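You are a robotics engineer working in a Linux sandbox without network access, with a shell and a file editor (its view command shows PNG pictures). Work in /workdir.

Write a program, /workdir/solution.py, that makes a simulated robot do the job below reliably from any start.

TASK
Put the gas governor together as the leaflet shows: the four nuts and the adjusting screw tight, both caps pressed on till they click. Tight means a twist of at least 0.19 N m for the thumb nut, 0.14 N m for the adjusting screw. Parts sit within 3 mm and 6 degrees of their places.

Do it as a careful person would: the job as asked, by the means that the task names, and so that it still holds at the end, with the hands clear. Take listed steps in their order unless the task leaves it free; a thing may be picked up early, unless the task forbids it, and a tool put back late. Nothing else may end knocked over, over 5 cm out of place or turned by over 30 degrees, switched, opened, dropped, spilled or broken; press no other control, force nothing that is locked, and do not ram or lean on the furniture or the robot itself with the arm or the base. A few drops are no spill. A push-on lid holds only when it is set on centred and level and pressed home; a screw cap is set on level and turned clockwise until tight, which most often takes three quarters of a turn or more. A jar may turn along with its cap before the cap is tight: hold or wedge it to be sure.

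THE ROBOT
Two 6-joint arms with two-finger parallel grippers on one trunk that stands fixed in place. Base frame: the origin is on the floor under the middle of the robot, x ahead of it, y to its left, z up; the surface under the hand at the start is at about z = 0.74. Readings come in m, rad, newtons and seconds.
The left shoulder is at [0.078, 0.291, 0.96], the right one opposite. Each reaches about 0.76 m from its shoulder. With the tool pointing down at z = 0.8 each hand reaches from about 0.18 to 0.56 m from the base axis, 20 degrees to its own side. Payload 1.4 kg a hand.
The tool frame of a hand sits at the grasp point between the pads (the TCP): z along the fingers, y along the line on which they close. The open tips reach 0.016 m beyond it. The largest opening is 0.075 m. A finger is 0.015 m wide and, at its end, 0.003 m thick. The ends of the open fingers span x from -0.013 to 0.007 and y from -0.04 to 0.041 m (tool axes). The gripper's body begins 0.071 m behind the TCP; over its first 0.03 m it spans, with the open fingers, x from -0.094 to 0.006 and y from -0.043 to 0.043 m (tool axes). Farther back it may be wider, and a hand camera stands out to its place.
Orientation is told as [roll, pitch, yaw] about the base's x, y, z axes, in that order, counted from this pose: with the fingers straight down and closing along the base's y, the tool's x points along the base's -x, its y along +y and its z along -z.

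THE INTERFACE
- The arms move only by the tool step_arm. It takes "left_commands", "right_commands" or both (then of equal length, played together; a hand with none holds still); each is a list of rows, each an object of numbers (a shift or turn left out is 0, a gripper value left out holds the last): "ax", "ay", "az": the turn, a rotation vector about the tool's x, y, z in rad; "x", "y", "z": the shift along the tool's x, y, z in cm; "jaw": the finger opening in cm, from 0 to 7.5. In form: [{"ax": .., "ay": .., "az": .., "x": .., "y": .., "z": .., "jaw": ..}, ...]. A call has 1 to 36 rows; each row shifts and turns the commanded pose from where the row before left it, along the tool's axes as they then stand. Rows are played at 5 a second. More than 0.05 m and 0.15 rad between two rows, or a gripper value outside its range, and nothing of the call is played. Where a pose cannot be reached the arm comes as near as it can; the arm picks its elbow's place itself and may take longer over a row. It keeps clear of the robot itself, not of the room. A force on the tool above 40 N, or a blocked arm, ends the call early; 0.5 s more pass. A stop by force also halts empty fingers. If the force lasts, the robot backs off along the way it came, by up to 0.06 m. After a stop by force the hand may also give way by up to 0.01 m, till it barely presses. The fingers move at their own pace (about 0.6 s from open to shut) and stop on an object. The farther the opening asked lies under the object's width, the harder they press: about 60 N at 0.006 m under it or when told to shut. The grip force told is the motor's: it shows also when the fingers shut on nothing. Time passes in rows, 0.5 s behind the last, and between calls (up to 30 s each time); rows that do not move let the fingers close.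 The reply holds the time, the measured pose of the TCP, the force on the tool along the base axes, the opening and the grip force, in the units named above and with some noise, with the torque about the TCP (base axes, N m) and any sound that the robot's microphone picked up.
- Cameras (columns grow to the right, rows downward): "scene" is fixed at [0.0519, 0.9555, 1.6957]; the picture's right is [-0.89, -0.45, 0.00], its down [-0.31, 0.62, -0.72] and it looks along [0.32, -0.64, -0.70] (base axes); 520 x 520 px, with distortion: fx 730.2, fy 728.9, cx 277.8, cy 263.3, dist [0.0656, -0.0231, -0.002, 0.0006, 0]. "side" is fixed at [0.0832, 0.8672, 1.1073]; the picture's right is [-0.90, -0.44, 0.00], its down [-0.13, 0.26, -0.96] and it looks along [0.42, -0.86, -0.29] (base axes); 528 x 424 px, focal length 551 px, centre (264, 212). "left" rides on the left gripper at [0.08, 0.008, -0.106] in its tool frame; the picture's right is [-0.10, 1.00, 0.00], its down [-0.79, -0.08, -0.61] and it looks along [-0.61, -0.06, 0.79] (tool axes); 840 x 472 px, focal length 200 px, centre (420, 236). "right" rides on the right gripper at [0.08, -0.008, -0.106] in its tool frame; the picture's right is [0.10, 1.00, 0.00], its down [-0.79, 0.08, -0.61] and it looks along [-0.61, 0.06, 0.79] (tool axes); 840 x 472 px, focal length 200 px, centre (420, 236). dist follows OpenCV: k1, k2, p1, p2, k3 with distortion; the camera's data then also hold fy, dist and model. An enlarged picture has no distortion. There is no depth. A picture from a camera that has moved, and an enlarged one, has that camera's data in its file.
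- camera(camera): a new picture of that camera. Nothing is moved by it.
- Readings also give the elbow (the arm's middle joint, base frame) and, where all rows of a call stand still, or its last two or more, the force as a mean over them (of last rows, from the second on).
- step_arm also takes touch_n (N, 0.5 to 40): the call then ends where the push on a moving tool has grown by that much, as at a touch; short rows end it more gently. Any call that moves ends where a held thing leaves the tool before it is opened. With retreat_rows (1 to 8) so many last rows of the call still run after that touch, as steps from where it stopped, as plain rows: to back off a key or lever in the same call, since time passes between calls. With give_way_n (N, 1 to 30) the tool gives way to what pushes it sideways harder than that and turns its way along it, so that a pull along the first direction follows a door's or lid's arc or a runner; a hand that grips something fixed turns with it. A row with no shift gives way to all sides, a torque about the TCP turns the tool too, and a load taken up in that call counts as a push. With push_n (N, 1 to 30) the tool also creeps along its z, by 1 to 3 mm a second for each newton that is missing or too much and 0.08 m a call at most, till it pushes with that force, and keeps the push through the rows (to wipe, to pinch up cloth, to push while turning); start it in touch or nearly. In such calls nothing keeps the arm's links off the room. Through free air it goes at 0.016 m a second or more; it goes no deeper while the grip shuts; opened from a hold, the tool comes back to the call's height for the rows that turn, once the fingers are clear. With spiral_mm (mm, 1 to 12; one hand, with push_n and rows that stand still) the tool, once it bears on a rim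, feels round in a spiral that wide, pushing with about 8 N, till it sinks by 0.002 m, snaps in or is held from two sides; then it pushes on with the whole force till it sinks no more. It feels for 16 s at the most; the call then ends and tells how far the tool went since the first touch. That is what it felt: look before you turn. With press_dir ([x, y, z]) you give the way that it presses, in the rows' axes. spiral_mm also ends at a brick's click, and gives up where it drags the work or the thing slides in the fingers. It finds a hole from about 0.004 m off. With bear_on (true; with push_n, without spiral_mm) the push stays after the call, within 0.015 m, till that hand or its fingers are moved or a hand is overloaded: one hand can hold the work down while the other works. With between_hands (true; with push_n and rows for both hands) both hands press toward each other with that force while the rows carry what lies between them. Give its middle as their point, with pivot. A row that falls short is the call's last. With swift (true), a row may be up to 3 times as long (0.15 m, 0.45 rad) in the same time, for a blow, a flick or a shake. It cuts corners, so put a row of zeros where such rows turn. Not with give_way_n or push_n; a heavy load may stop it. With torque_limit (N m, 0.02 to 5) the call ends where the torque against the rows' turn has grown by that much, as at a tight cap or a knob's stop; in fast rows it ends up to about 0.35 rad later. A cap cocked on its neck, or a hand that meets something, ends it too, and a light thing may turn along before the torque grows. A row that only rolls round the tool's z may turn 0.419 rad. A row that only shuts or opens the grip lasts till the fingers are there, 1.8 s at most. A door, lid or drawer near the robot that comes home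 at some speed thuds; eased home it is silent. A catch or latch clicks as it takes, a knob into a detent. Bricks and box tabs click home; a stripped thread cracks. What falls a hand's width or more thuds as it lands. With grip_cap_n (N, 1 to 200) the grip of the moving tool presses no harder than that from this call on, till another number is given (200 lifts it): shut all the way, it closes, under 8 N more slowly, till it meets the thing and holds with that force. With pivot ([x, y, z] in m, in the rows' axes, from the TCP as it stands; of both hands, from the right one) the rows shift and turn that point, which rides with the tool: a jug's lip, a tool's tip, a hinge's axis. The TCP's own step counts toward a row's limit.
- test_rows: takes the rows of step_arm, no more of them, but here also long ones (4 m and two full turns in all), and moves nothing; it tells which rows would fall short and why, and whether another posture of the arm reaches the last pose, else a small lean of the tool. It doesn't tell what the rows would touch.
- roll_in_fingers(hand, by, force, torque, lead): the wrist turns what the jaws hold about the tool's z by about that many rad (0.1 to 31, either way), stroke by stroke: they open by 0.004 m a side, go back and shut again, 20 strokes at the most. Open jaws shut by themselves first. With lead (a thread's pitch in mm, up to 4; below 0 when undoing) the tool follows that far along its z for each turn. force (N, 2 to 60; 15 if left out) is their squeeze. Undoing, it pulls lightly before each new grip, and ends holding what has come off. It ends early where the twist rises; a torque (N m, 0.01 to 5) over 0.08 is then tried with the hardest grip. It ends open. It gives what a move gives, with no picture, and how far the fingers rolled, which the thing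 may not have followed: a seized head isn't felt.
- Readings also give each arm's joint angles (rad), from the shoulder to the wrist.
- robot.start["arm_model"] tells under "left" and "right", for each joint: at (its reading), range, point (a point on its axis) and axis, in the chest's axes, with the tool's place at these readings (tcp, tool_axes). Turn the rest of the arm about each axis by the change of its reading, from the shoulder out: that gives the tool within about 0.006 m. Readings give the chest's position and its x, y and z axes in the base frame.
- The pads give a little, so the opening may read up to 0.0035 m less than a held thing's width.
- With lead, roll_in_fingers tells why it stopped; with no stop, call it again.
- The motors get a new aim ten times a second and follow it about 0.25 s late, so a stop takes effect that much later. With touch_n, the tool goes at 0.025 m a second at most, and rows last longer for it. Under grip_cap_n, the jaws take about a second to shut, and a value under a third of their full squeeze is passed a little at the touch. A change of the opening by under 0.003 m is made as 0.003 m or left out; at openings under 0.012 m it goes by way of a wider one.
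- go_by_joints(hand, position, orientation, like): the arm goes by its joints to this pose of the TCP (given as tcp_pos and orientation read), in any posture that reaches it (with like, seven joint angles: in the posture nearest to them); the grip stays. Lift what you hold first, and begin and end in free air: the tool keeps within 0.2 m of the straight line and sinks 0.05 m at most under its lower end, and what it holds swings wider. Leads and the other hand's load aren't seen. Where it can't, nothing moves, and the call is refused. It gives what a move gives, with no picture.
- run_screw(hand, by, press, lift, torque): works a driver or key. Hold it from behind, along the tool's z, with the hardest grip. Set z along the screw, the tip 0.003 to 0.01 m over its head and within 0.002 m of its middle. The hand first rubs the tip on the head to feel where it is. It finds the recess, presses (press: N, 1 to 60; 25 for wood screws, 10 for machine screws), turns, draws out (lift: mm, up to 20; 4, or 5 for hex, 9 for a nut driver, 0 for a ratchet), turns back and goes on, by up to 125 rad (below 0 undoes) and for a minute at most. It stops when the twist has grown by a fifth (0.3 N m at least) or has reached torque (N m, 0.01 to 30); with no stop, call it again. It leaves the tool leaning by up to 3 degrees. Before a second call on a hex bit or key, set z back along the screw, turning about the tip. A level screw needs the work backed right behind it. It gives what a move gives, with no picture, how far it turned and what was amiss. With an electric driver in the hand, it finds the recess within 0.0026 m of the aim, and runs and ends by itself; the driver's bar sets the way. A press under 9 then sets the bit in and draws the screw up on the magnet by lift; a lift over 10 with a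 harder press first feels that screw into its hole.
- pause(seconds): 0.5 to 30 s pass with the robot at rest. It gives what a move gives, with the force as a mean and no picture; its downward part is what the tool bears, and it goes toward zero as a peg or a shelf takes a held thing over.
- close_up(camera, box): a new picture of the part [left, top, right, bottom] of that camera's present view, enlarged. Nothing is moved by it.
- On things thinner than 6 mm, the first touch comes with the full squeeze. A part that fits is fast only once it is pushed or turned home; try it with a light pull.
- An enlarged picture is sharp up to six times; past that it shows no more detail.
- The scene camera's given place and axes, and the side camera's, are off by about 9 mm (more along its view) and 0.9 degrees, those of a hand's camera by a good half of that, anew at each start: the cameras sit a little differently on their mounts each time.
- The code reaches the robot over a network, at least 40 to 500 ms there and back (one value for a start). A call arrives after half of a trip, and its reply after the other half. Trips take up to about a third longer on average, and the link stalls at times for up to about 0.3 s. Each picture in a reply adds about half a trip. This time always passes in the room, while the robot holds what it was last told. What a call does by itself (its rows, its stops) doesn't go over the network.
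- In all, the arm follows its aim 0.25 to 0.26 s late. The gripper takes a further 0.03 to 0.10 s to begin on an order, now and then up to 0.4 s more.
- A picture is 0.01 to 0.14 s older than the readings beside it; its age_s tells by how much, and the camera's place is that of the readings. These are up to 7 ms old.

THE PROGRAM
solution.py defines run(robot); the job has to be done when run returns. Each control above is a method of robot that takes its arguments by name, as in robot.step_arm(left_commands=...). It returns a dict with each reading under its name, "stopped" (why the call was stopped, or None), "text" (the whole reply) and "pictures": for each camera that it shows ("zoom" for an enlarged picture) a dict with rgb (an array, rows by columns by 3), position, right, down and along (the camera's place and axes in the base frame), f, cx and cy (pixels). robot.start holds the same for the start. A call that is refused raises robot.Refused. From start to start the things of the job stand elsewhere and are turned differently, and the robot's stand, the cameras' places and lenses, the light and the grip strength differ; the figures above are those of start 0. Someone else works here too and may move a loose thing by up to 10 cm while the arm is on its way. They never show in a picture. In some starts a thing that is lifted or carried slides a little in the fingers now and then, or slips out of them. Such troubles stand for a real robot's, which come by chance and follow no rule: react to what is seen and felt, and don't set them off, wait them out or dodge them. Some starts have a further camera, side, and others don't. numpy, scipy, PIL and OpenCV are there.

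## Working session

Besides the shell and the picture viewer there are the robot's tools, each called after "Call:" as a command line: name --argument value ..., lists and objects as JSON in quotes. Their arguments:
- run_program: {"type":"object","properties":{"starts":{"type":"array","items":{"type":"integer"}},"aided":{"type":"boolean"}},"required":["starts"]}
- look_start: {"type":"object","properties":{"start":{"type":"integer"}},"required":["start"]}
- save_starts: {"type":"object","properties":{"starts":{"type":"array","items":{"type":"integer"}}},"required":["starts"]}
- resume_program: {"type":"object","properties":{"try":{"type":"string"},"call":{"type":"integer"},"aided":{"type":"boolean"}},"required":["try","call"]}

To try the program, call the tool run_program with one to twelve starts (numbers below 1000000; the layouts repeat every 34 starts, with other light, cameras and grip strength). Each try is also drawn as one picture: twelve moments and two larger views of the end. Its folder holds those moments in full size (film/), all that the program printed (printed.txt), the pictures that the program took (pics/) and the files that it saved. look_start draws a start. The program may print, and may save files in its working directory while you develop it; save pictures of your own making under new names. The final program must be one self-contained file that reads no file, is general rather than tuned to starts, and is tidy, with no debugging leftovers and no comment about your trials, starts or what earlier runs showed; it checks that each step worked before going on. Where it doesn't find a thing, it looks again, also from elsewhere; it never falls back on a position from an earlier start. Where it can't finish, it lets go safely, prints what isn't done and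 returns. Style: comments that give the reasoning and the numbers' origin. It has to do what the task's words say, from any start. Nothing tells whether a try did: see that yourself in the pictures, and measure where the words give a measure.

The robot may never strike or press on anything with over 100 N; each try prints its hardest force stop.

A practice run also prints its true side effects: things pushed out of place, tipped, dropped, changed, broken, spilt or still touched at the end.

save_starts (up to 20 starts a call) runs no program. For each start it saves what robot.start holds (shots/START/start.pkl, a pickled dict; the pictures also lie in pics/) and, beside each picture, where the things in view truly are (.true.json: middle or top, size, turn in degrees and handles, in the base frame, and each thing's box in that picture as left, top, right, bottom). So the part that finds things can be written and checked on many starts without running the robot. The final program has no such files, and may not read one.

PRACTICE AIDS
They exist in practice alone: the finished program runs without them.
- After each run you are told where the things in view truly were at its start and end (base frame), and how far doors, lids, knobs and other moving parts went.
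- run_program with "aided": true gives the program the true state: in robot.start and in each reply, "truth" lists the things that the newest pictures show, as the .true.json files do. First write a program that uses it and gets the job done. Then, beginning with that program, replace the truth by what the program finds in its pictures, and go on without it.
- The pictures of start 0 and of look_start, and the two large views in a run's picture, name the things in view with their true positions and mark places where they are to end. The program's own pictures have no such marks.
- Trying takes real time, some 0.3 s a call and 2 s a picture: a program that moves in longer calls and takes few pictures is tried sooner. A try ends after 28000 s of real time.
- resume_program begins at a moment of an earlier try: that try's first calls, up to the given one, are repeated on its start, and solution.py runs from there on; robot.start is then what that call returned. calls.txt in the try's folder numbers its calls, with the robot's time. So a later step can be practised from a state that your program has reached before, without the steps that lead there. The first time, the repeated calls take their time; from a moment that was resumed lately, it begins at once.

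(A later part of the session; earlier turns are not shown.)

```bash
cd /workdir && cat src/50_bench.py && cat src/30_fitting.py
```

```text
# ---------------------------------------------------------------- what stands on the bench

# The leans (degrees) at which a part that has fallen may come to rest, other than upright. The ring
# and the spring are alike at both ends; the wide parts do not topple.
TOPPLED = {'filter ring': [90], 'valve spindle': [105], 'spring': [90], 'spring button': [90, 180],
           'thumb nut': [90, 180], 'adjusting screw': [98, 180], 'dust cap': [90, 180], 'test point cap': [90, 180]}
PLATES = ('diaphragm', 'cover')


def allowance(pose):
    """A part loses a fifth of its outline in its own shadow when it lies on its side, and a tenth upside down."""
    return 1 + 0.25 * math.sin(pose.lean) + 0.1 * (pose.lean > 2.5)


class Thing:
    def __init__(self, name, pose=None):
        self.name, self.shape, self.pose = name, SHAPES[name], pose
        self.wide = self.shape.radius > 40  # the body and the plates
        self.leans = np.radians([0] + TOPPLED.get(name, []))
        self.steady = True  # there is no reason to think that it has toppled

    @property
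    def toppled(self):
        return self.pose.lean > 1.0

    @property
    def lying(self):
        return math.sin(self.pose.lean) > 0.7

    @property
    def grounded(self):
        """It is on the bench, not caught on the governor."""
        return self.pose.t[2] < TABLE + 20 or self.toppled

    def gaps(self, others):
        """How far each of the other things stands from this one, seen from above."""
        posts = self.posts
        return np.array([(np.linalg.norm(theirs[:, None, :2] - posts[:, :2], axis=2) - theirs[:, 2:3] - posts[:, 2]).min()
                         for theirs in (other.posts for other in others)])

    def settled(self, pose):
        """How it comes to rest on the bench from a pose."""
        lean = min(self.leans, key=lambda lean: abs(lean - pose.lean))
        if not lean:
            return standing(pose.t, pose.yaw)
        return standing(pose @ [0, 0, self.shape.height / 2], pose.azimuth) @ self.shape.leaning(lean)

    def adopt(self, seen):
        """Takes a measured pose, and returns how far it was off. Any lean that this adds is the camera's.
        It is taken out about the upper part, where the hand works."""
        before, upper = self.pose, Pose([0, 0, 0.75 * self.shape.height])
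        turn = about_z(rotvec(seen.R @ before.R.T)[2])
        self.pose = Pose(seen @ upper.t, turn @ before.R) @ upper.inv()
        self.steady = not self.toppled
        return np.linalg.norm(self.pose.t - before.t)

    @property
    def posts(self):
        posts = np.array(self.shape.posts, float)
        tops = self.pose @ posts[:, [0, 1, 3]] + np.outer(posts[:, 2], UP) * math.sin(self.pose.lean)
        return np.insert(tops, 2, posts[:, 2], 1)


def clearance(points, things):
    """The least room that points have beside or above things; negative where they are in one."""
    if not things:
        return 1000.0
    posts = np.vstack([thing.posts for thing in things])
    low, high = points.min(0), points.max(0)
    posts = posts[np.all(abs(posts[:, :2] - (low + high)[:2] / 2) < (high - low)[:2] / 2 + posts[:, 2:3] + 40, 1)]
    points = points[points[:, 2] < posts[:, 3].max(initial=0) + 40]
    beside = np.hypot(points[:, :1] - posts[:, 0], points[:, 1:2] - posts[:, 1]) - posts[:, 2]
    return np.maximum(beside, points[:, 2:] - posts[:, 3]).min(initial=40.0)


def mat_tone(tones):
    """The mat's tone in a picture: it is the only green thing, with a green excess of 0.13 to 0.25."""
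    green = (tones[..., 0] > 0.07) & (tones[..., 0] < 0.45) & (abs(tones[..., 1] + 0.03) < 0.25)
    return np.median(tones[green], 0) if green.any() else np.array([0.18, 0.0, 4.7])


def is_mat(tones, mat):
    """Grey things lack all of the mat's green excess, so the line is drawn half way. Shadows keep it."""
    off = tones - mat
    return (np.hypot(off[..., 0], 0.6 * off[..., 1]) < 0.45 * mat[0]) & (off[..., 2] > -1.0) & (off[..., 2] < 0.5)


def silhouette(view, things):
    return view.covered(*[thing.pose @ thing.shape.blocks()[0] for thing in things])


def stands_out(view, thing, known):
    """Whether little mat shows inside a thing's outline, and mostly mat or known things from 5 to 9 mm round it."""
    inside, tones = silhouette(view, [thing]), view.tones
    distance = cv2.distanceTransform((~inside).astype(np.uint8), cv2.DIST_L2, 3) / view.scale(thing.pose.t)
    band, mat = (abs(distance - 7) < 2) & ~silhouette(view, known), is_mat(tones, mat_tone(tones))
    return mat[inside].sum() < 0.3 * inside.sum() and mat[band].sum() >= 0.56 * band.sum()


def distinct(view, thing, known):
    """Whether a thing is neither inside a known one nor, in the picture, largely on top of a small one."""
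    shape, inside = thing.shape, silhouette(view, [thing])
    shared = inside & silhouette(view, [other for other in known if not other.wide])
    return (clearance(thing.pose @ [[0, 0, shape.height / 2]], known) > min(shape.radius, shape.height / 2) / 2
            and shared.sum() < 0.3 * inside.sum())


class Plan:
    """The bench from above. Seen from several sides, only a thing's own footprint never shows mat."""

    CELL = 2.0
    POINTS = np.moveaxis(np.mgrid[41:900:CELL, -759:760:CELL, TABLE:TABLE + 1], 0, -1)[:, :, 0]

    def __init__(self, views):
        seen, bare = np.zeros((2, *self.POINTS.shape[:2]))
        for view in views:
            pixels = view.project(self.POINTS).astype(np.float32)
            hand = view.covered(*[pose @ block for solid, pose in view.blockers for block in solid.blocks()])
            hand = cv2.dilate(hand.astype(np.uint8), np.ones((7, 7), np.uint8))
            offset = self.POINTS - view.camera.t
            steep = -offset[..., 2] / np.linalg.norm(offset, axis=2)
            shown = (view.within(pixels, 1) & (offset @ view.camera.R[:, 2] > 50) & (steep > 0.45)
                     & (cv2.remap(hand, pixels, None, cv2.INTER_NEAREST) == 0))
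            shown[shown] = ~behind_beam(view.camera.t, self.POINTS[shown], 2.0)
            tones = cv2.remap(view.tones, pixels, None, cv2.INTER_LINEAR)
            weight = shown * steep ** 5  # an error in the camera's angle tells most in a flat view
            seen += weight
            bare += weight * is_mat(tones, mat_tone(tones[shown]))
        labels, _ = ndimage.label(bare > 0.4 * seen)
        mat = labels == np.bincount(labels.ravel(), labels.ravel() > 0).argmax()
        self.covered = self.opened(~mat, 3)

    @classmethod
    def depth(cls, mask):
        """How far each cell lies inside the mask."""
        return cls.CELL * cv2.distanceTransform(mask.astype(np.uint8), cv2.DIST_L2, cv2.DIST_MASK_PRECISE)

    @classmethod
    def opened(cls, mask, radius):
        """What a disc can sweep inside the mask."""
        return mask & (cls.depth(cls.depth(mask) <= radius) <= radius + cls.CELL)

    @classmethod
    def cells(cls, points):
        index = np.round((np.asarray(points)[..., :2] - cls.POINTS[0, 0, :2]) / cls.CELL).astype(int)
        return tuple(np.moveaxis(np.clip(index, 0, np.array(cls.POINTS.shape[:2]) - 1), -1, 0))

    @classmethod
    def under(cls, things, margin):
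        mask = np.zeros(cls.POINTS.shape[:2], np.uint8)
        for x, y, radius, _ in (post for thing in things for post in thing.posts):
            middle = tuple(int(i) for i in cls.cells([x, y]))[::-1]
            cv2.circle(mask, middle, round(max(radius + margin, 0) / cls.CELL), 1, -1)
        return mask > 0

    def islands(self, known, radius, least):
        """The covered patches, other than `known` things, that are too narrow for a disc of this radius and
        measure `least` mm2 or more: each one's middle, and the share of its rim that borders on mat."""
        left = self.opened(self.covered & ~self.under(known, 7), 3)
        labels, _ = ndimage.label(self.opened(left & ~self.opened(left, radius), 3))
        found = []
        for label, box in enumerate(ndimage.find_objects(labels), 1):
            box = tuple(slice(max(0, side.start - 4), side.stop + 4) for side in box)
            patch = labels[box] == label
            rim = ndimage.binary_dilation(patch, iterations=3) & ~ndimage.binary_dilation(patch)
            if patch.sum() * self.CELL ** 2 >= least:
                found.append((self.POINTS[box][patch].mean(0), 1 - self.covered[box][rim].mean()))
        return found


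class Bench:
    """The things that stand on the bench, and the room round them. One that has to be looked for has no pose."""

    def __init__(self):
        self.things = [Thing(name) for name in SHAPES for _ in range(4 if name == 'thumb nut' else 1)]
        self.body = self.things[0]  # mounted parts are added to its shape
        self.on_mat = self.unblocked = np.full(Plan.POINTS.shape[:2], -np.inf)
        # Cells that are known to bear no furniture, which stays put. The beam is allowed for by itself.
        self.free = np.all(abs(Plan.POINTS[..., :2]) < BEAM[1, :2] + 15, -1)

    def chart(self, plan, radius):
        """Notes how far each cell is from the mat's bounds, and from the unknown things on it that are
        wider than a disc of this radius: leaflet, bins, strays."""
        known = plan.under(self.others(), 7)
        labels, _ = ndimage.label(plan.covered & ~plan.opened(plan.covered & ~known, 25))
        mat = ~plan.covered | known | np.isin(labels, np.setdiff1d(labels[known], 0))

        def hull(cells):
            corners = cv2.convexHull(np.array(cells, np.int32)[:, ::-1].copy())
            return cv2.fillConvexPoly(np.zeros(mat.shape, np.uint8), corners, 1) > 0
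        # Between the bench's edge and the robot there is only air, and so there is for 80 mm past its ends.
        cells, aside = np.argwhere(mat), np.array([0, 80 / plan.CELL])
        bases = np.transpose(plan.cells(list(BASES.values())))
        self.free |= mat | hull(np.vstack([cells + aside, cells - aside, bases])) & ~hull(cells)
        blocked = plan.opened(~self.free, radius)
        self.on_mat, self.unblocked = plan.depth(mat), plan.depth(~blocked) - plan.depth(blocked)

    def room(self, points):
        """The least room to the furniture. The bins are 120 mm high; the leaflet is higher but leans back."""
        return (self.unblocked[Plan.cells(points)] + 0.45 * np.maximum(points[:, 2] - TABLE - 130, 0)).min()

    def vacated(self, plan):
        """Things at whose places the plan shows bare mat; far from the camera, it may be 10 mm off. For a
        square plate a strip of mat is enough, but not for the body, whose sides mirror the mat."""
        return [thing for thing in self.others() if plan.covered[plan.under([thing], 10)].mean() < 0.05
                or thing.name in PLATES and thing.grounded and plan.covered[plan.under([thing], -10)].mean() < 0.85]

    def others(self, *things):
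        return [thing for thing in self.things if thing.pose and thing not in things]

    def pinned(self):
        """The parts that the body may be resting on."""
        parts = [thing for thing in self.others(self.body) if thing.grounded]
        return {part for part, gap in zip(parts, self.body.gaps(parts)) if gap < -4}

    def missing(self):
        return [thing for thing in self.things if not thing.pose]

    def ceiling(self):
        """A height that clears all things by 16 mm."""
        return 16 + max((thing.pose.t[2] if thing.pose else TABLE) + thing.shape.height for thing in self.things)

# ---------------------------------------------------------------- fitting shapes to pictures

def camera_of(picture):
    return Pose(1000 * np.array(picture['position']), orthonormal([picture[k] for k in ('right', 'down', 'along')]).T)


class View:
    """A picture, with the camera's frame (x right, y down, z ahead) as well as it is known."""

    def __init__(self, picture, camera, blockers=()):
        self.rgb, self.camera, self.blockers = picture['rgb'], camera, list(blockers)
        self.f = picture['f']
        self.centre = np.array([picture['cx'], picture['cy']]) - 0.5
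        self.size = np.array(self.rgb.shape[1::-1])
        self._smooth = None

    @property
    def smooth(self):
        """Lightly smoothed, with dark tones lifted, so that black parts show against black fingers."""
        if self._smooth is None:
            blurred = cv2.GaussianBlur(self.rgb.astype(np.float32), (0, 0), 0.9)
            self._smooth = 255 * ((blurred + 8) / 263) ** np.float32(0.7)
        return self._smooth

    @property
    def tones(self):
        """Per pixel, as logarithms that exposure leaves alone: green excess, red over blue, and brightness."""
        r, g, b = np.log(cv2.GaussianBlur(self.rgb.astype(np.float32), (0, 0), 0.7) + 6).transpose(2, 0, 1)
        return np.dstack([g - (r + b) / 2, (r - b) / 2, (r + g + b) / 3])

    def project(self, points):
        seen = self.camera.inv() @ points
        return seen[..., :2] / np.maximum(seen[..., 2:], 1.0) * self.f + self.centre

    def covered(self, *clouds):
        """The pixels that the convex hulls of these sets of points cover."""
        mask = np.zeros(self.rgb.shape[:2], np.uint8)
        for points in clouds:
            cv2.fillConvexPoly(mask, cv2.convexHull(np.round(self.project(points)).astype(np.int32)), 1)
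        return mask > 0

    def blot(self, solid, pose):
        """Paints over a solid with the colours round it, so that its edges cannot pass for another's."""
        mask = ndimage.binary_dilation(self.covered(pose @ solid.blocks()[0]), iterations=4)
        self.rgb = self.rgb[tuple(ndimage.distance_transform_edt(mask, return_distances=False, return_indices=True))]

    def within(self, pixels, border=3):
        return np.all((pixels > border) & (pixels < self.size - 1 - border), -1)

    def scale(self, point):
        """Pixels per mm at a point."""
        return self.f / max((self.camera.inv() @ point)[2], 1.0)

    def unhidden(self, points, solids):
        """Walks along each line of sight where it passes a solid, to see if that is in the way."""
        rays = self.camera.t - points
        length = np.linalg.norm(rays, axis=1)[:, None]
        rays = rays / length
        clear = ~behind_beam(self.camera.t, points)
        for solid, pose in solids:
            centre = pose @ [0, 0, solid.height / 2]
            size = solid.size
            passing = ((centre - points) * rays).sum(1)[:, None]
            near = clear & (np.linalg.norm(points + passing * rays - centre, axis=1) < size)
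            steps = np.c_[np.tile(np.arange(0.7, 8, 0.6), (near.sum(), 1)),
                          np.clip(passing[near] + np.arange(-size, size, 1.6), 0.7, length[near])]
            path = points[near, None] + rays[near, None] * steps[..., None]
            clear[near] = ~solid.contains(pose.inv() @ path).any(1)
        return clear

    def visible_edges(self, shape, pose, others=()):
        points, directions = shape.outline(pose.inv() @ self.camera.t)
        solids = ([(shape, pose)] if shape.solids else []) + list(others) + self.blockers
        keep = self.unhidden(pose @ points, solids)
        return points[keep], directions[keep]

    def edge_pixels(self, pose, points, directions):
        """The pixels of edge points, and the edges' normals there."""
        pixels = self.project(pose @ points)
        along = unit(self.project(pose @ (points + 0.05 * directions)) - pixels)
        return pixels, along[:, ::-1] * [1, -1]

    def crossings(self, pixels, normals, reach):
        """Where the colour steps along each normal (px), and how surely each step is an edge (0 to 1)."""
        s = np.arange(-reach - 1, reach + 1.01, 0.5)
        line = pixels[:, None] + normals[:, None] * s[:, None]
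        profile = 0
        for aside in (-2, -1, 0, 1, 2):
            spots = (line + aside * (normals[:, ::-1] * [1, -1])[:, None]).astype(np.float32)
            profile = profile + cv2.remap(self.smooth, spots[..., 0], spots[..., 1], cv2.INTER_CUBIC,
                                          borderMode=cv2.BORDER_REPLICATE) / 5
        slope = np.linalg.norm(profile[:, 2:] - profile[:, :-2], axis=2)
        before, here, after = slope[:, :-2], slope[:, 1:-1], slope[:, 2:]
        offsets = s[2:-2] + 0.25 * np.clip((before - after) / np.minimum(before - 2 * here + after, -1e-6), -1, 1)
        # The mat's grain gives slopes of up to 4 grey levels a pixel, real edges 8 and more.
        return offsets, np.where((here >= before) & (here >= after), here ** 2 / (here ** 2 + 6.0 ** 2), 0)


class Fit:
    def __init__(self, pose, support, shown):
        self.pose = pose
        self.support = support  # how much of the outline that should show was found, 0 to 1
        self.shown = shown  # number of edge points that should show

    @property
    def merit(self):
        """For comparing different outlines: a short one is easily found in a part of a longer one."""
        return self.support * self.shown ** 0.25 * (self.shown > 35)


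def edge_field(view, centre, half, shrink):
    """Edge directions round a pixel as doubled-angle vectors, so that a dot product compares them."""
    n = int(half / shrink)
    to_picture = np.array([[shrink, 0, centre[0] - n * shrink], [0, shrink, centre[1] - n * shrink]], float)
    source = view.smooth if shrink < 1.3 else cv2.GaussianBlur(view.smooth, (0, 0), 0.45 * shrink)
    patch = cv2.warpAffine(source, to_picture, (2 * n + 1, 2 * n + 1), borderMode=cv2.BORDER_REPLICATE,
                           flags=cv2.INTER_LINEAR | cv2.WARP_INVERSE_MAP)
    gx, gy = cv2.Sobel(patch, -1, 1, 0) / 8, cv2.Sobel(patch, -1, 0, 1) / 8
    energy = (gx * gx + gy * gy).sum(2) + (7.0 + 1.5 * shrink) ** 2
    field = np.dstack([(gx * gx - gy * gy).sum(2) / energy, (2 * gx * gy).sum(2) / energy])
    return cv2.GaussianBlur(field.astype(np.float32), (0, 0), 0.7), n


def search(view, shape, pose, reach, others=(), yaws=(0.0,), ranges=(1.0,), keep=1):
    """Slides the outline over the picture, by up to `reach` mm, turned by `yaws` and moved along the
    line of sight by the factors `ranges`. Returns the best few poses."""
    middle = pose @ [0, 0, shape.height / 2]
    scale, centre = view.scale(middle), view.project(middle)
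    shrink = max(1.0, scale * max(shape.radius, reach / 2, 18) / 45)
    slide = int(reach * scale / shrink) + 1
    field, n = edge_field(view, centre, 1.9 * shape.size * scale / min(ranges) + (slide + 2) * shrink, shrink)
    planes = np.ascontiguousarray(field.transpose(2, 0, 1))
    windows = np.lib.stride_tricks.sliding_window_view(planes, (2 * slide + 1,) * 2, (1, 2))
    found = []
    for yaw in yaws:
        turned = Pose(middle, about_z(yaw)) @ pose.moved(-middle)
        points, directions = view.visible_edges(shape, turned, others)
        stride = len(points) // 160 + 1
        for factor in ranges if len(points) > 10 else ():
            trial = turned.moved((middle - view.camera.t) * (factor - 1))
            pixels, normals = view.edge_pixels(trial, points[::stride], directions[::stride])
            cells = np.clip(np.round((pixels - centre) / shrink).astype(int) + n - slide, 0, 2 * (n - slide))
            score = np.zeros((2 * slide + 1,) * 2, np.float32)
            for (u, v), (a, b) in zip(cells, normals):
                score += windows[0, v, u] * np.float32(a * a - b * b) + windows[1, v, u] * np.float32(2 * a * b)
            v, u = np.unravel_index(score.argmax(), score.shape)
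            shift = view.camera.R @ np.array([u - slide, v - slide, 0]) * shrink * factor / scale
            found.append((score[v, u] / len(cells), trial.moved(shift)))
    return [pose for _, pose in sorted(found, key=lambda item: -item[0])[:keep]]


def refine(view, shape, pose, sigmas, others=(), prior=None, reach=2.0):
    """Pulls the outline onto the picture's edges within `reach` mm. `sigmas` tell how far the pose may
    be from `prior`: shifts and turns along its own axes, about the shape's middle."""
    middle = Pose([0, 0, shape.height / 2])
    prior = (prior or pose) @ middle
    stiffness = np.diag(1 / np.square(sigmas))
    scale = view.scale(pose @ middle.t)
    fine = max(0.6, 0.12 * scale)  # px: the meshes' facets stray about 0.1 mm from true circles
    start = max(reach * scale, 3.0)
    for span, widths in ((start, [start / 2, start / 3, start / 5]), (4 * fine, [2 * fine, 1.4 * fine, fine, fine])):
        points, directions = view.visible_edges(shape, pose, others)
        pixels, normals = view.edge_pixels(pose, points, directions)
        keep = view.within(pixels)
        if keep.sum() < 12:
            return Fit(pose, 0.0, 0)
        points, pixels, normals = points[keep], pixels[keep], normals[keep]
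        offsets, sureness = view.crossings(pixels, normals, span)
        rows = np.arange(len(points))
        for width in np.maximum(widths, fine):
            def across(p):
                return ((view.project(p @ points) - pixels) * normals).sum(1)

            def nudged(d):
                return pose @ middle @ Pose(d[:3], rotation(d[3:])) @ middle.inv()
            now = across(pose)
            misses = offsets - now[:, None]
            pull = sureness * np.exp(-0.5 * (misses / width) ** 2)
            best = pull.argmax(1)
            miss, pull = misses[rows, best], pull[rows, best]
            # Neighbouring points err alike, hence a doubt of 1.5 widths for each of them.
            weight = pull / (1.5 * width) ** 2
            slopes = np.array([(across(nudged(d)) - now) / 1e-4 for d in 1e-4 * np.eye(6)]).T
            astray = (pose @ middle).inv() @ prior
            information = slopes.T @ (slopes * weight[:, None]) + stiffness
            step = np.linalg.solve(information, slopes.T @ (weight * miss)
                                   + stiffness @ np.r_[astray.t, rotvec(astray.R)])
            pose = nudged(step)
    return Fit(pose, float(pull.mean()), len(points))


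def locate(view, shape, pose, reach, sigmas, others=(), yaws=(0.0,), ranges=(1.0,), keep=2, level=False):
    """The best fit of a shape that is expected near `pose`, and at about that height if `level`."""
    fits = [Fit(pose, 0.0, 0)]
    for start in search(view, shape, pose, reach, others, yaws, ranges, keep):
        sight = start.t - view.camera.t
        prior = start.moved(sight * (pose.t[2] - start.t[2]) / sight[2]) if level else start
        fits.append(refine(view, shape, start, sigmas, others, prior, max(1.2, shape.radius / 25)))
    return max(fits, key=lambda fit: fit.support)
```

```bash
cd /workdir && cat src/60_handling.py
```

```text
# ---------------------------------------------------------------- picking up and setting down

class Lost(Trouble):
    """A thing is not where it was thought to be. Its pose is dropped, so that it is looked for."""

    def __init__(self, thing, how='is not where it was'):
        super().__init__(f'the {thing.name} {how}')
        thing.pose = None


# For each part: its width where it is gripped, the height of the fingertips over its foot, and the
# squeeze (N). The tips stay just above any shoulder, and high enough to clear the governor.
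HOLDS = {
    'body': (35.2, 22.0, 200), 'filter ring': (36.0, 19.0, 30), 'valve spindle': (8.0, 35.5, 40),
    'diaphragm': (26.8, 5.0, 3), 'spring': (24.0, 22.0, 25), 'spring button': (26.0, 5.5, 25),
    'cover': (36.0, 36.0, 200), 'thumb nut': (24.0, 4.0, 30), 'adjusting screw': (24.0, 13.5, 30),
    'dust cap': (43.0, 11.0, 25), 'test point cap': (15.0, 7.0, 25),
}
# Where along its axis a toppled part is gripped, and its width there.
WAISTS = {'filter ring': (17, 36.0), 'valve spindle': (21, 12.4), 'spring': (19, 24.0), 'spring button': (10, 26.0),
          'thumb nut': (9.5, 24.0), 'adjusting screw': (10, 28.5), 'dust cap': (14, 43.0), 'test point cap': (10, 15.0)}
RUBBER = 'diaphragm'  # the whole of it narrows in a grip, by about 1 mm for each newton
TILTS = np.radians([0, 12, 22, 30, 37, 43, 48])  # beyond the last one the camera meets the bench
# Leaning back, the hand's slide meets it at 35 degrees. From the one limit to the other, the hand turns a
# toppled part so far that it falls the rest of the way.
RIGHTING = np.radians([46, -31])


class Grasp:
    """A way to hold a thing; `grip` is the thing's pose in the tool frame. The body is wider than the jaws
    open, so it is taken by the wall between its bore and a side, or the end of a port."""

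    def __init__(self, arm, thing, heading, tilt, side=0, ahead=0.0):
        self.arm, self.thing, self.tilt = arm, thing, tilt
        self.width, tip, self.squeeze = HOLDS[thing.name]
        self.rise = thing.shape.height - tip + 14
        # The part's axis crosses the pads 5 mm behind their tips, whose lower corner is at `tip`.
        pads = 5 * math.cos(tilt) + 6 * abs(math.sin(tilt))
        spot = thing.pose @ [0, 0, tip + pads]
        self.posture = Pose()  # how it is to be set down
        if thing.toppled:
            waist, self.width = WAISTS[thing.name]
            spot = thing.pose @ [0, 0, waist]
            spot[2] = max(spot[2], TABLE + 2.5 + pads)
            self.rise = thing.posts[:, 3].max() - spot[2] + pads + 14
        if side:
            # The inner finger's edges meet the bore's rim 14.8 mm from its axis, if their middle is abreast of it.
            self.width += 23.9 * math.sin(heading - thing.pose.yaw) ** 2
            spot += about_z(heading) @ [13.4 * tilt - 6, side * (14.8 + self.width / 2), 0]
        axes = pointing_down(heading, tilt)
        spot += about_z(heading) @ [ahead, 0, 0]
        self.grip = Pose(spot - axes @ [0, 0, Gripper.TIP - 5], axes).inv() @ thing.pose
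        self.empty = self.width - max(3.5, 0.35 * self.width)  # an opening that tells that the thing is gone
        self.askew = thing.lying and abs(ahead) + abs(math.sin(heading - thing.pose.azimuth)) > 0.01
        if self.askew:
            self.straddle()
        if thing.toppled:
            self.lay(tilt)
        self.opening = self.width + 12
        self.room = self.score = None

    def straddle(self):
        """Sets the fingers round whatever of a lying thing is between them. Being askew to it, they turn it
        as they shut, so any opening that is left will do."""
        points = self.grip @ self.thing.shape.filling
        across = points[Gripper(0).contains(points * [1, 0, 1], 3.0), 1]
        self.grip = self.grip.moved([0, -(across.min() + across.max()) / 2, 0])
        self.width, self.empty = np.ptp(across) + 2, 4.0

    def lay(self, tilt):
        """Plans to set the thing down as it lies in the fingers when the hand has this tilt."""
        held = Pose(R=pointing_down(0, tilt) @ self.grip.R)
        leaning = self.thing.shape.leaning(held.lean)
        self.posture = Pose(leaning.t, about_z(-held.azimuth) @ held.R)

    def fouls(self):
        """Whether the fingers would shut on a wider part of a toppled thing, such as the spindle's disc."""
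        edges = self.grip @ self.thing.shape.blocks()[0]
        return self.thing.toppled and not self.askew and Gripper(self.width + 7).contains(edges, 2.0).any()

    def pose(self, place=None):
        """The tool's pose with the thing at a place, or else where it stands."""
        return (place or self.thing.pose) @ self.grip.inv()


class Handler:
    def __init__(self, robot):
        self.link = Link(robot)
        self.arms = [Arm(self.link, 'left'), Arm(self.link, 'right')]
        self.bench = Bench()
        self.reserved = []
        self.active = None  # the arm that is out over the bench

    # moving about

    def move(self, arm, pose, **options):
        if arm.held is self.bench.body:
            options.setdefault('stride', 12)  # it is near the arm's payload
        for _ in range(3):
            stopped = arm.line(pose, **options)['stopped']
            if not stopped:
                return
            self.feel(arm)
            if 'left the tool' not in stopped:  # a light grip may lose touch for a moment and yet hold
                break
        raise Trouble(f'the {arm.name} arm was stopped on its way')

    def feel(self, arm):
        """Checks by the jaws' opening that a held thing is still between them."""
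        self.link.rest()
        grasp = arm.grasp
        if grasp and arm.opening < grasp.empty:
            arm.grasp = None
            self.bench.things.append(grasp.thing)
            raise Lost(grasp.thing, 'is not in the fingers')

    def above(self, arm, pose, extra=0.0):
        """The pose lifted until the fingers and their load clear all parts on the bench."""
        lowest = (pose @ [0, 0, Gripper.TIP])[2] - 5
        if arm.grasp:
            load = pose @ arm.grasp.grip
            lowest = min(lowest, load.t[2] - arm.held.shape.radius * math.sin(load.lean))
            lowest -= 20 * arm.held.toppled  # room for the hand to swing
        return arm.drawn_in(pose.raised(max(0.0, self.bench.ceiling() + extra - lowest)))

    def leeway(self, arm, pose, points):
        """The least room that points in the tool frame have to the furniture and to the robot. That keeps
        clear of itself by its readings, so these count too."""
        return min(self.bench.room(pose @ points), off_robot(pose @ points) - 3, off_robot(arm.as_read(pose) @ points))

    def across(self, arm, goal):
        """The ends of the way to above a goal: so high that it is nowhere tight, or no more so than they are."""
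        points = Gripper(arm.opening if arm.grasp else 75).hull()
        if arm.grasp:
            points = np.vstack([points, arm.grasp.grip @ arm.held.shape.blocks()[0]])
        for extra in range(0, 200, 20):
            start, end = self.above(arm, arm.pose, extra), self.above(arm, goal, extra)
            rooms = [self.leeway(arm, pose, points) for pose in [start] + arm.between(start, end, 15)]
            if min(rooms) >= min(rooms[0], rooms[-1], 12) - 3:
                break
        if extra: say('  over', extra, start.t, end.t, np.array([rooms[0], min(rooms), rooms[-1]]))  #DBG
        return [start, end]

    def travel(self, arm, goal, opening=None):
        """Goes up, across and down, after getting the other arm out of the way. Empty jaws open meanwhile."""
        if self.active not in (None, arm):
            self.park(self.active)
        self.active, opening = arm, None if arm.grasp else opening
        for leg, pose in enumerate(self.across(arm, goal) + [goal]):
            step = arm.pose.inv() @ pose
            if np.linalg.norm(step.t) > 4 or np.linalg.norm(rotvec(step.R)) > 0.03:
                self.move(arm, pose, opening=opening if leg else None)
        if opening is not None and abs(arm.opening - opening) > 2:
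            arm.jaws(opening)

    def park(self, arm):
        self.active = None
        self.travel(arm, self.above(arm, Pose([250, 430 * arm.side, 950], pointing_down(0.6 * arm.side))))
        self.active = None

    def room(self, arm, pose, opening, rise, things, bend=BEND):
        """The least room that the hand has at a pose and on its way there from above; negative if
        a joint comes within 2 degrees of its limit, or the elbow is bent by less than `bend`."""
        hover = pose.raised(rise)
        if min(arm.margin(pose), arm.margin(hover)) < 0.035 or min(arm.bend(pose), arm.bend(hover)) < bend:
            return -100.0
        hull = Gripper(opening).hull()
        points, top = pose @ hull, self.above(arm, hover)
        path = np.vstack([points, hover.moved((top.t - hover.t) / 2) @ hull, hover @ hull])
        rear = points[hull[:, 2] < -40]
        # The camera has to see over half of what lies round the fingertips, and all of it is best. With the
        # hand tilted by 20 degrees or more, it is so low that not only the beam gets in the way.
        eye = hover @ arm.mount.t
        sight = 40 - 80 * behind_beam(eye, pose.t + circle(12)).mean()
        if pose.lean < 2.8:
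            sight = min(sight, 3 + clearance(np.linspace(pose @ [0, 0, Gripper.TIP - 5], eye, 24), things))
        return min(clearance(path, things), rear[:, 2].min() - TABLE, self.leeway(arm, pose, hull), sight)

    def grasps(self, thing, arms, tilts, things, bend=BEND, tight=False):
        """All ways to take a thing that leave the hand 3 mm of room, the best first. In a `tight` spot 2 mm
        have to do, the jaws open less, the hand may also lean back, the pads may take the thing by their
        edges, and a lying thing may be taken askew."""
        found, turns, aheads = [], np.arange(-105, 106, 15), [0]
        if tight:
            tilts, turns, aheads = np.r_[tilts, -TILTS[1:4]], np.arange(-126, 127, 7), [0, -6, 4.5]
        for arm in arms:
            bearing = arm.bearing(thing.pose.t)
            ways = [(bearing + turn, 0, ahead) for turn in np.radians(turns) for ahead in aheads]
            if thing.name == 'body':
                ways = [(thing.pose.yaw + k * math.pi / 2, side, 0) for k in range(4) for side in (1, -1)]
            elif thing.lying:
                ways = [(thing.pose.azimuth + k * math.pi, 0, 0) for k in (0, 1)] + ways * tight
            for heading, side, ahead in ways:
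                for tilt in tilts if arm.distance(thing.pose.t) < 740 else ():
                    grasp = Grasp(arm, thing, heading, tilt, side, ahead)
                    grasp.opening -= 5 * tight
                    pose = grasp.pose()
                    grasp.room = self.room(arm, pose, grasp.opening, grasp.rise, things, bend)
                    if grasp.room > 3 - tight and not grasp.fouls():
                        grasp.score = (min(grasp.room, 14) + 40 * min(arm.margin(pose), 0.12) - 12 * abs(tilt)
                                       + 25 * min(arm.bend(pose), 0.8) - 1.5 * abs(wrap(heading - bearing))
                                       - 0.7 * abs(ahead))
                        # Held square on, the narrowed diaphragm still spans the studs, and the cover hides less.
                        if thing.name in PLATES:
                            grasp.score -= 12 * abs(wrap(heading - thing.pose.yaw, math.pi / 2))
                        if grasp.askew:
                            grasp.score -= 4 + 8 * abs(wrap(heading - thing.pose.azimuth, math.pi / 2))
                        found.append(grasp)
        return sorted(found, key=lambda grasp: -grasp.score)

    def onward_grasps(self, thing, arms, things, bend=BEND):
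        """The grasps that get on with the job: from straight above, or for a toppled thing those that right it."""
        if not thing.toppled:
            return self.grasps(thing, arms, TILTS[:1], things, bend)
        grasps = self.grasps(thing, arms, RIGHTING, things, bend)
        for grasp in grasps:
            grasp.lay(RIGHTING.sum() - grasp.tilt)
        return [grasp for grasp in grasps if grasp.posture.lean < thing.pose.lean - 1]

    # seeing; a right fit finds half of an outline or more, a wrong one under a third

    def match(self, view, thing, lean, spot, reach):
        """The best fit of a thing that rests near a spot with this lean, at any turn."""
        shape, known = thing.shape, self.bench.others(thing)
        others = [(other.shape, other.pose) for other in known]
        pose, ranges = standing(spot) @ shape.leaning(lean), (0.96, 0.98, 1, 1.02, 1.04)
        sigmas = shape.doubts(pose, 7, 0.008)
        if not lean:
            yaws = shape.yaws(min(shape.symmetry, math.pi) / 2, 0.08)
            return locate(view, shape, pose, reach, sigmas, others, yaws, ranges, level=True)
        # A gleaming stem passes for a rim seen edge on, so each eighth of the turn gets its own fit.
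        sectors = [yaws for yaws in np.array_split(shape.yaws(math.pi, 0.08, lean), 8) if len(yaws)]
        fit = max((locate(view, shape, pose, reach + shape.height / 4, sigmas, others, yaws, ranges, level=True)
                   for yaws in sectors), key=lambda fit: fit.support)
        # Such a plain outline is also found on the leaflet, on other parts and among shadows.
        fit.support *= allowance(pose) * stands_out(view, Thing(thing.name, fit.pose), known)
        return fit

    def measure(self, arm, thing, reach, turn=0.05):
        """Fits a standing thing near its pose. Its height is left free, as the arm is a few mm off in that too."""
        shape = thing.shape
        others = [(other.shape, other.pose) for other in self.bench.others(thing)]
        view = arm.look(thing.pose @ [0, 0, shape.height / 2], shape.size + reach / 2)
        if arm.grasp and arm.held.shape.symmetry:
            view.blot(*view.blockers[-1])
        fit = locate(view, shape, thing.pose, reach, shape.doubts(thing.pose, 5, 0.006), others,
                     yaws=shape.yaws(turn, 0.05, thing.pose.lean), ranges=(0.975, 1, 1.025), level=True)
        log('observe', thing.name, fit, np.r_[fit.pose.t - thing.pose.t, math.degrees(wrap(fit.pose.yaw - thing.pose.yaw))], view, [(shape, fit.pose, others)])  #DBG
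        return fit

    def observe(self, arm, thing, reach=20.0):
        """Measures a thing afresh, and returns how far it was off. A poor fit is followed by a wider search."""
        fit = self.measure(arm, thing, reach)
        if fit.support <= 0.43:
            fit = max(fit, self.measure(arm, thing, 32, 0.4), key=lambda fit: fit.support)
        if fit.support * allowance(thing.pose) < 0.35:
            raise Lost(thing)
        return thing.adopt(fit.pose)

    def glimpse(self, arm, thing):
        """The same where only a strip of it shows past the held thing, which is too little for a wide search."""
        fit = self.measure(arm, thing, 6)
        return thing.adopt(fit.pose) if fit.support > 0.43 and fit.shown > 50 else 0.0

    def glance(self, arm):
        """Before the hand goes down: a thing nearby that has left its place may now be in the way."""
        for thing in self.bench.vacated(Plan([arm.look()])):
            if np.linalg.norm(thing.pose.t[:2] - arm.pose.t[:2]) < 200 + thing.shape.radius:
                raise Lost(thing)

    def inspect(self, arm):
        """Measures how the held thing lies in the fingers, and returns whether it showed there. It may
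        have slid along the pads, or swung round the line on which they close."""
        self.feel(arm)
        grasp, shape = arm.grasp, arm.held.shape
        if arm.held.name == RUBBER:
            shape = shape.squashed(unit(grasp.grip.R[1] * [1, 1, 0]), min(1.0, (arm.opening + 0.2) / grasp.width))
        expected, pads = arm.pose @ grasp.grip, arm.pose @ Pose([0, 0, Gripper.TIP - 5])
        view = arm.look(expected @ [0, 0, shape.height / 2], shape.size + 5)
        view.blockers.pop()
        sigmas = [1.5, 1.5, 1.0, 0.03, 0.03, shape.yaw_doubt]
        fit = locate(view, shape, expected, 3, sigmas, yaws=shape.yaws(0.05))
        fit = refine(view, shape, fit.pose, sigmas, prior=expected, reach=1.0)
        if fit.support < 0.55:
            others = [locate(view, shape, pads @ Pose(R=rotation([0, swing, 0])) @ pads.inv() @ expected, 10,
                             [3, 3, 3, 0.08, 0.08, shape.yaw_doubt], yaws=shape.yaws(0.1),
                             ranges=(0.95, 0.975, 1, 1.025, 1.05), keep=1) for swing in np.arange(-4, 5) * 0.09]
            # The best of many tries always gains a little, so it has to gain more than that.
            fit = max([fit] + others, key=lambda other: other.support + 0.1 * (other is fit))
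        seen = arm.pose.inv() @ fit.pose
        log('inspect', arm.held.name, fit, np.r_[seen.t - grasp.grip.t, np.degrees(rotvec(seen.R @ grasp.grip.R.T))], view, [(shape, fit.pose)])  #DBG
        if fit.support > 0.35:
            grasp.grip = seen
        return fit.support > 0.35

    # taking and leaving

    def lower(self, arm, pose, force, stride=1.5):
        """Sinks slowly toward a pose until something bears `force`. Returns how far above it the tool ends.
        The joints' friction can pass for a touch, so one counts only if the next try gets no farther."""
        for _ in range(6):
            before = arm.pose.t[2]
            stopped = arm.line(pose, stride=stride, touch_n=force)['stopped']
            rd(arm, 'lower')  #DBG
            if arm.pose.t[2] < pose.t[2] + 1 or arm.pose.t[2] > before - (0.8 if stopped else 0.1):
                break
        return arm.pose.t[2] - pose.t[2]

    def pick(self, grasp):
        arm, thing = grasp.arm, grasp.thing
        self.travel(arm, self.above(arm, grasp.pose().raised(grasp.rise)), grasp.opening)
        self.glance(arm)
        self.move(arm, grasp.pose().raised(grasp.rise))
        if self.observe(arm, thing) > 12:
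            raise Trouble(f'the {thing.name} has moved')
        arm.settle(grasp.pose().raised(grasp.rise - 8), 0.8)
        if self.observe(arm, thing, 6) > 5:
            raise Trouble(f'the {thing.name} has moved')
        thing.steady = False
        if self.lower(arm, grasp.pose(), 8, stride=4) < 3:
            arm.settle(grasp.pose(), 0.8, stride=4, touch_n=10)
            arm.jaws(0, grip_cap_n=grasp.squeeze)
            rd(arm, 'shut')  #DBG
            if arm.opening > grasp.width + 4:
                arm.jaws(min(arm.opening + 8, 75))
        if arm.opening > grasp.width + 4:
            self.move(arm, arm.pose.raised(grasp.rise), stride=8)
            raise Lost(thing, 'or something near it stopped the fingers')
        arm.grasp, grasp.grip = grasp, arm.pose.inv() @ thing.pose
        self.bench.things.remove(thing)
        self.move(arm, arm.pose.raised(12), stride=4)
        self.inspect(arm)

    def release(self, arm, gap=4.0):
        """Opens a little and draws the fingers straight up, clear of the thing."""
        grasp, arm.grasp = arm.grasp, None
        arm.jaws(max(grasp.width + 2 * gap, 15))
        self.move(arm, arm.drawn_in(arm.pose.raised(grasp.rise)), stride=8)

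    def set_down(self, arm, place):
        grasp, thing, toppled = arm.grasp, arm.held, arm.held.toppled
        self.travel(arm, self.above(arm, grasp.pose(place)))
        self.glance(arm)
        self.inspect(arm)
        self.move(arm, grasp.pose(place).raised(14))
        arm.settle(grasp.pose(place).raised(8), 1.5)
        self.lower(arm, grasp.pose(place).raised(-12), 9 if thing is self.bench.body else 4)
        thing.pose = thing.settled(arm.pose @ grasp.grip)
        self.bench.things.append(thing)
        self.release(arm)
        self.observe(arm, thing)
        # Which end of a lying part is which shows poorly, so it may now be standing on its head.
        if toppled and not thing.toppled and thing.leans[-1] > 3:
            view = arm.look(thing.pose @ [0, 0, thing.shape.height / 2], thing.shape.size + 20)
            fit = max((self.match(view, thing, lean, thing.pose.t, 8) for lean in (0, math.pi)),
                      key=lambda fit: fit.merit)
            log('righted', thing.name, fit, math.degrees(fit.pose.lean), view, [(thing.shape, fit.pose)])  #DBG
            if fit.pose.lean > 1:
                thing.pose = thing.settled(fit.pose)

    @contextmanager
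    def keeping_free(self, stand_in):
        """Meanwhile nothing is set down where this thing would stand."""
        self.reserved.append(stand_in)
        try:
            yield
        finally:
            self.reserved.pop()

    def free_place(self, grasp, takers, strict, ignored=()):
        """Where a thing, held in this way, can be set down: best, or if `strict` only, where one of
        `takers` gets it from above, some 350 mm from its base. None if there is no place."""
        arm, thing = grasp.arm, grasp.thing
        heading = heading_of(grasp.pose(grasp.posture))
        least = 3 if thing.toppled else 7  # room for the hand, which has to come near the bench to right a thing
        things = self.bench.others(thing, *ignored) + self.reserved
        posts = np.vstack([other.posts for other in things] + [np.zeros(4)])
        spots = np.mgrid[245:640:15, -560:560:15].reshape(2, -1).T.astype(float)
        free = (np.linalg.norm(spots[:, None] - posts[:, :2], axis=2) - posts[:, 2]).min(1)
        free = np.minimum(free, self.bench.on_mat[Plan.cells(spots)]) - thing.shape.radius
        reach = np.min([abs(np.linalg.norm(spots - taker.base, axis=1) - 355) for taker in takers], 0)
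        stretch = np.linalg.norm(spots - arm.base, axis=1) - 450
        cost = (4 * np.maximum(45 - free, 0) + 3 * np.maximum(reach - 70, 0) + 3 * np.maximum(stretch, 0)
                + 0.2 * np.linalg.norm(spots - thing.pose.t[:2], axis=1))
        good = (free > 16) & (stretch < 170) & (reach < (125 if strict else 250))
        for spot in spots[good][np.argsort(cost[good])][:250]:
            for turn in (0, 0.4, -0.4, 0.8, -0.8, 1.3, -1.3):
                place = standing(spot, arm.bearing(spot) + turn - heading) @ grasp.posture
                if self.room(arm, grasp.pose(place), grasp.width + 8, grasp.rise, things) > least:
                    # The place is only known to some mm, so the taker needs room to spare.
                    there = Thing(thing.name, thing.settled(place))
                    if not strict or any(way.room > least + 1 for way in
                                         self.onward_grasps(there, takers, things, BEND + 0.15)):
                        return place
                    if not there.toppled:  # an upright one is as good or bad at any turn
                        break
        return None

    def shift(self, thing, takers, strict):
        """Brings a thing to a free place, with the hand tilted if need be. Returns whether there was a way."""
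        return self.carry(self.grasps(thing, self.arms, TILTS, self.bench.others(thing), 0.0), takers, strict)

    def places(self, grasps, takers, strict, ignored=()):
        """Yields the best of these grasps for each arm and tilt, with a free place, if there is one."""
        best = {(grasp.arm, grasp.tilt): grasp for grasp in reversed(grasps)}
        for grasp in sorted(best.values(), key=lambda grasp: -grasp.score):
            place = self.free_place(grasp, takers, strict, ignored)
            if place:
                yield grasp, place

    def carry(self, grasps, takers, strict):
        """Moves a thing by one of these grasps, unless it would end much as it is. Returns whether it did."""
        for grasp, place in self.places(grasps, takers, strict):
            change = grasp.thing.pose.inv() @ place
            if strict or np.linalg.norm(change.t) > 30 or change.lean > 0.5:
                say('shift', grasp.thing.name, grasp.thing.pose.t[:2], place.t[:2], round(math.degrees(grasp.thing.pose.lean)), round(math.degrees(place.lean)), grasp.arm.name, round(math.degrees(grasp.tilt)))  #DBG
                self.pick(grasp)
                self.set_down(grasp.arm, place)
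                return True
        return False

    def loose_near(self, thing, place):
        """The other loose parts within a hand's length of a place, the nearest first."""
        gaps = {other: np.linalg.norm(other.pose.t - place.t) - other.shape.radius
                for other in self.bench.others(thing, self.bench.body)}
        return [other for other in sorted(gaps, key=gaps.get) if gaps[other] < 160]

    def free(self, thing, tight=False):
        """Moves a neighbour that keeps the hands from a thing. Returns whether there was one."""
        with self.keeping_free(Thing('cover', thing.pose)):
            return any(self.grasps(thing, self.arms, TILTS, self.bench.others(thing, other), 0.0, tight)
                       and self.shift(other, self.arms, False) for other in self.loose_near(thing, thing.pose))

    def make_room(self, thing, grasps, takers):
        """Moves a part away from where a thing could be handed over. Returns whether there was one."""
        for _, place in self.places(grasps, takers, True, self.bench.others(self.bench.body)):
            with self.keeping_free(Thing('body', place)):
                return any(self.shift(other, self.arms, False) for other in self.loose_near(thing, place))
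        return False

    def bring(self, thing, takers):
        """Makes one move toward having a thing where `takers` get it. Returns whether there was any."""
        for tight in (False, True):
            grasps = self.grasps(thing, self.arms, TILTS, self.bench.others(thing), 0.0, tight)
            if (self.carry(grasps, takers, True) or self.carry(grasps, takers, False)
                    or self.make_room(thing, grasps, takers) or self.free(thing, tight)):
                return True
        return False

    def fetch(self, thing, takers):
        """Returns the one of `takers` that then holds the thing from straight above. A part that is
        stuck on the governor is first stood on the bench, where it comes to lie level."""
        for _ in range(7):
            arms = self.arms if thing.toppled else takers
            grasps = self.onward_grasps(thing, arms, self.bench.others(thing))
            if thing.toppled:
                if self.carry(grasps, arms, True) or self.carry(grasps, arms, False):
                    continue
            elif grasps and thing.grounded:
                self.pick(grasps[0])
                return grasps[0].arm
            if not self.bring(thing, arms):
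                break
        raise Trouble(f'the {thing.name} could not be brought within reach')

    def empty_hands(self):
        for arm in self.arms:
            if arm.grasp:
                self.set_down(arm, self.free_place(arm.grasp, [arm], False) or arm.held.pose)
```

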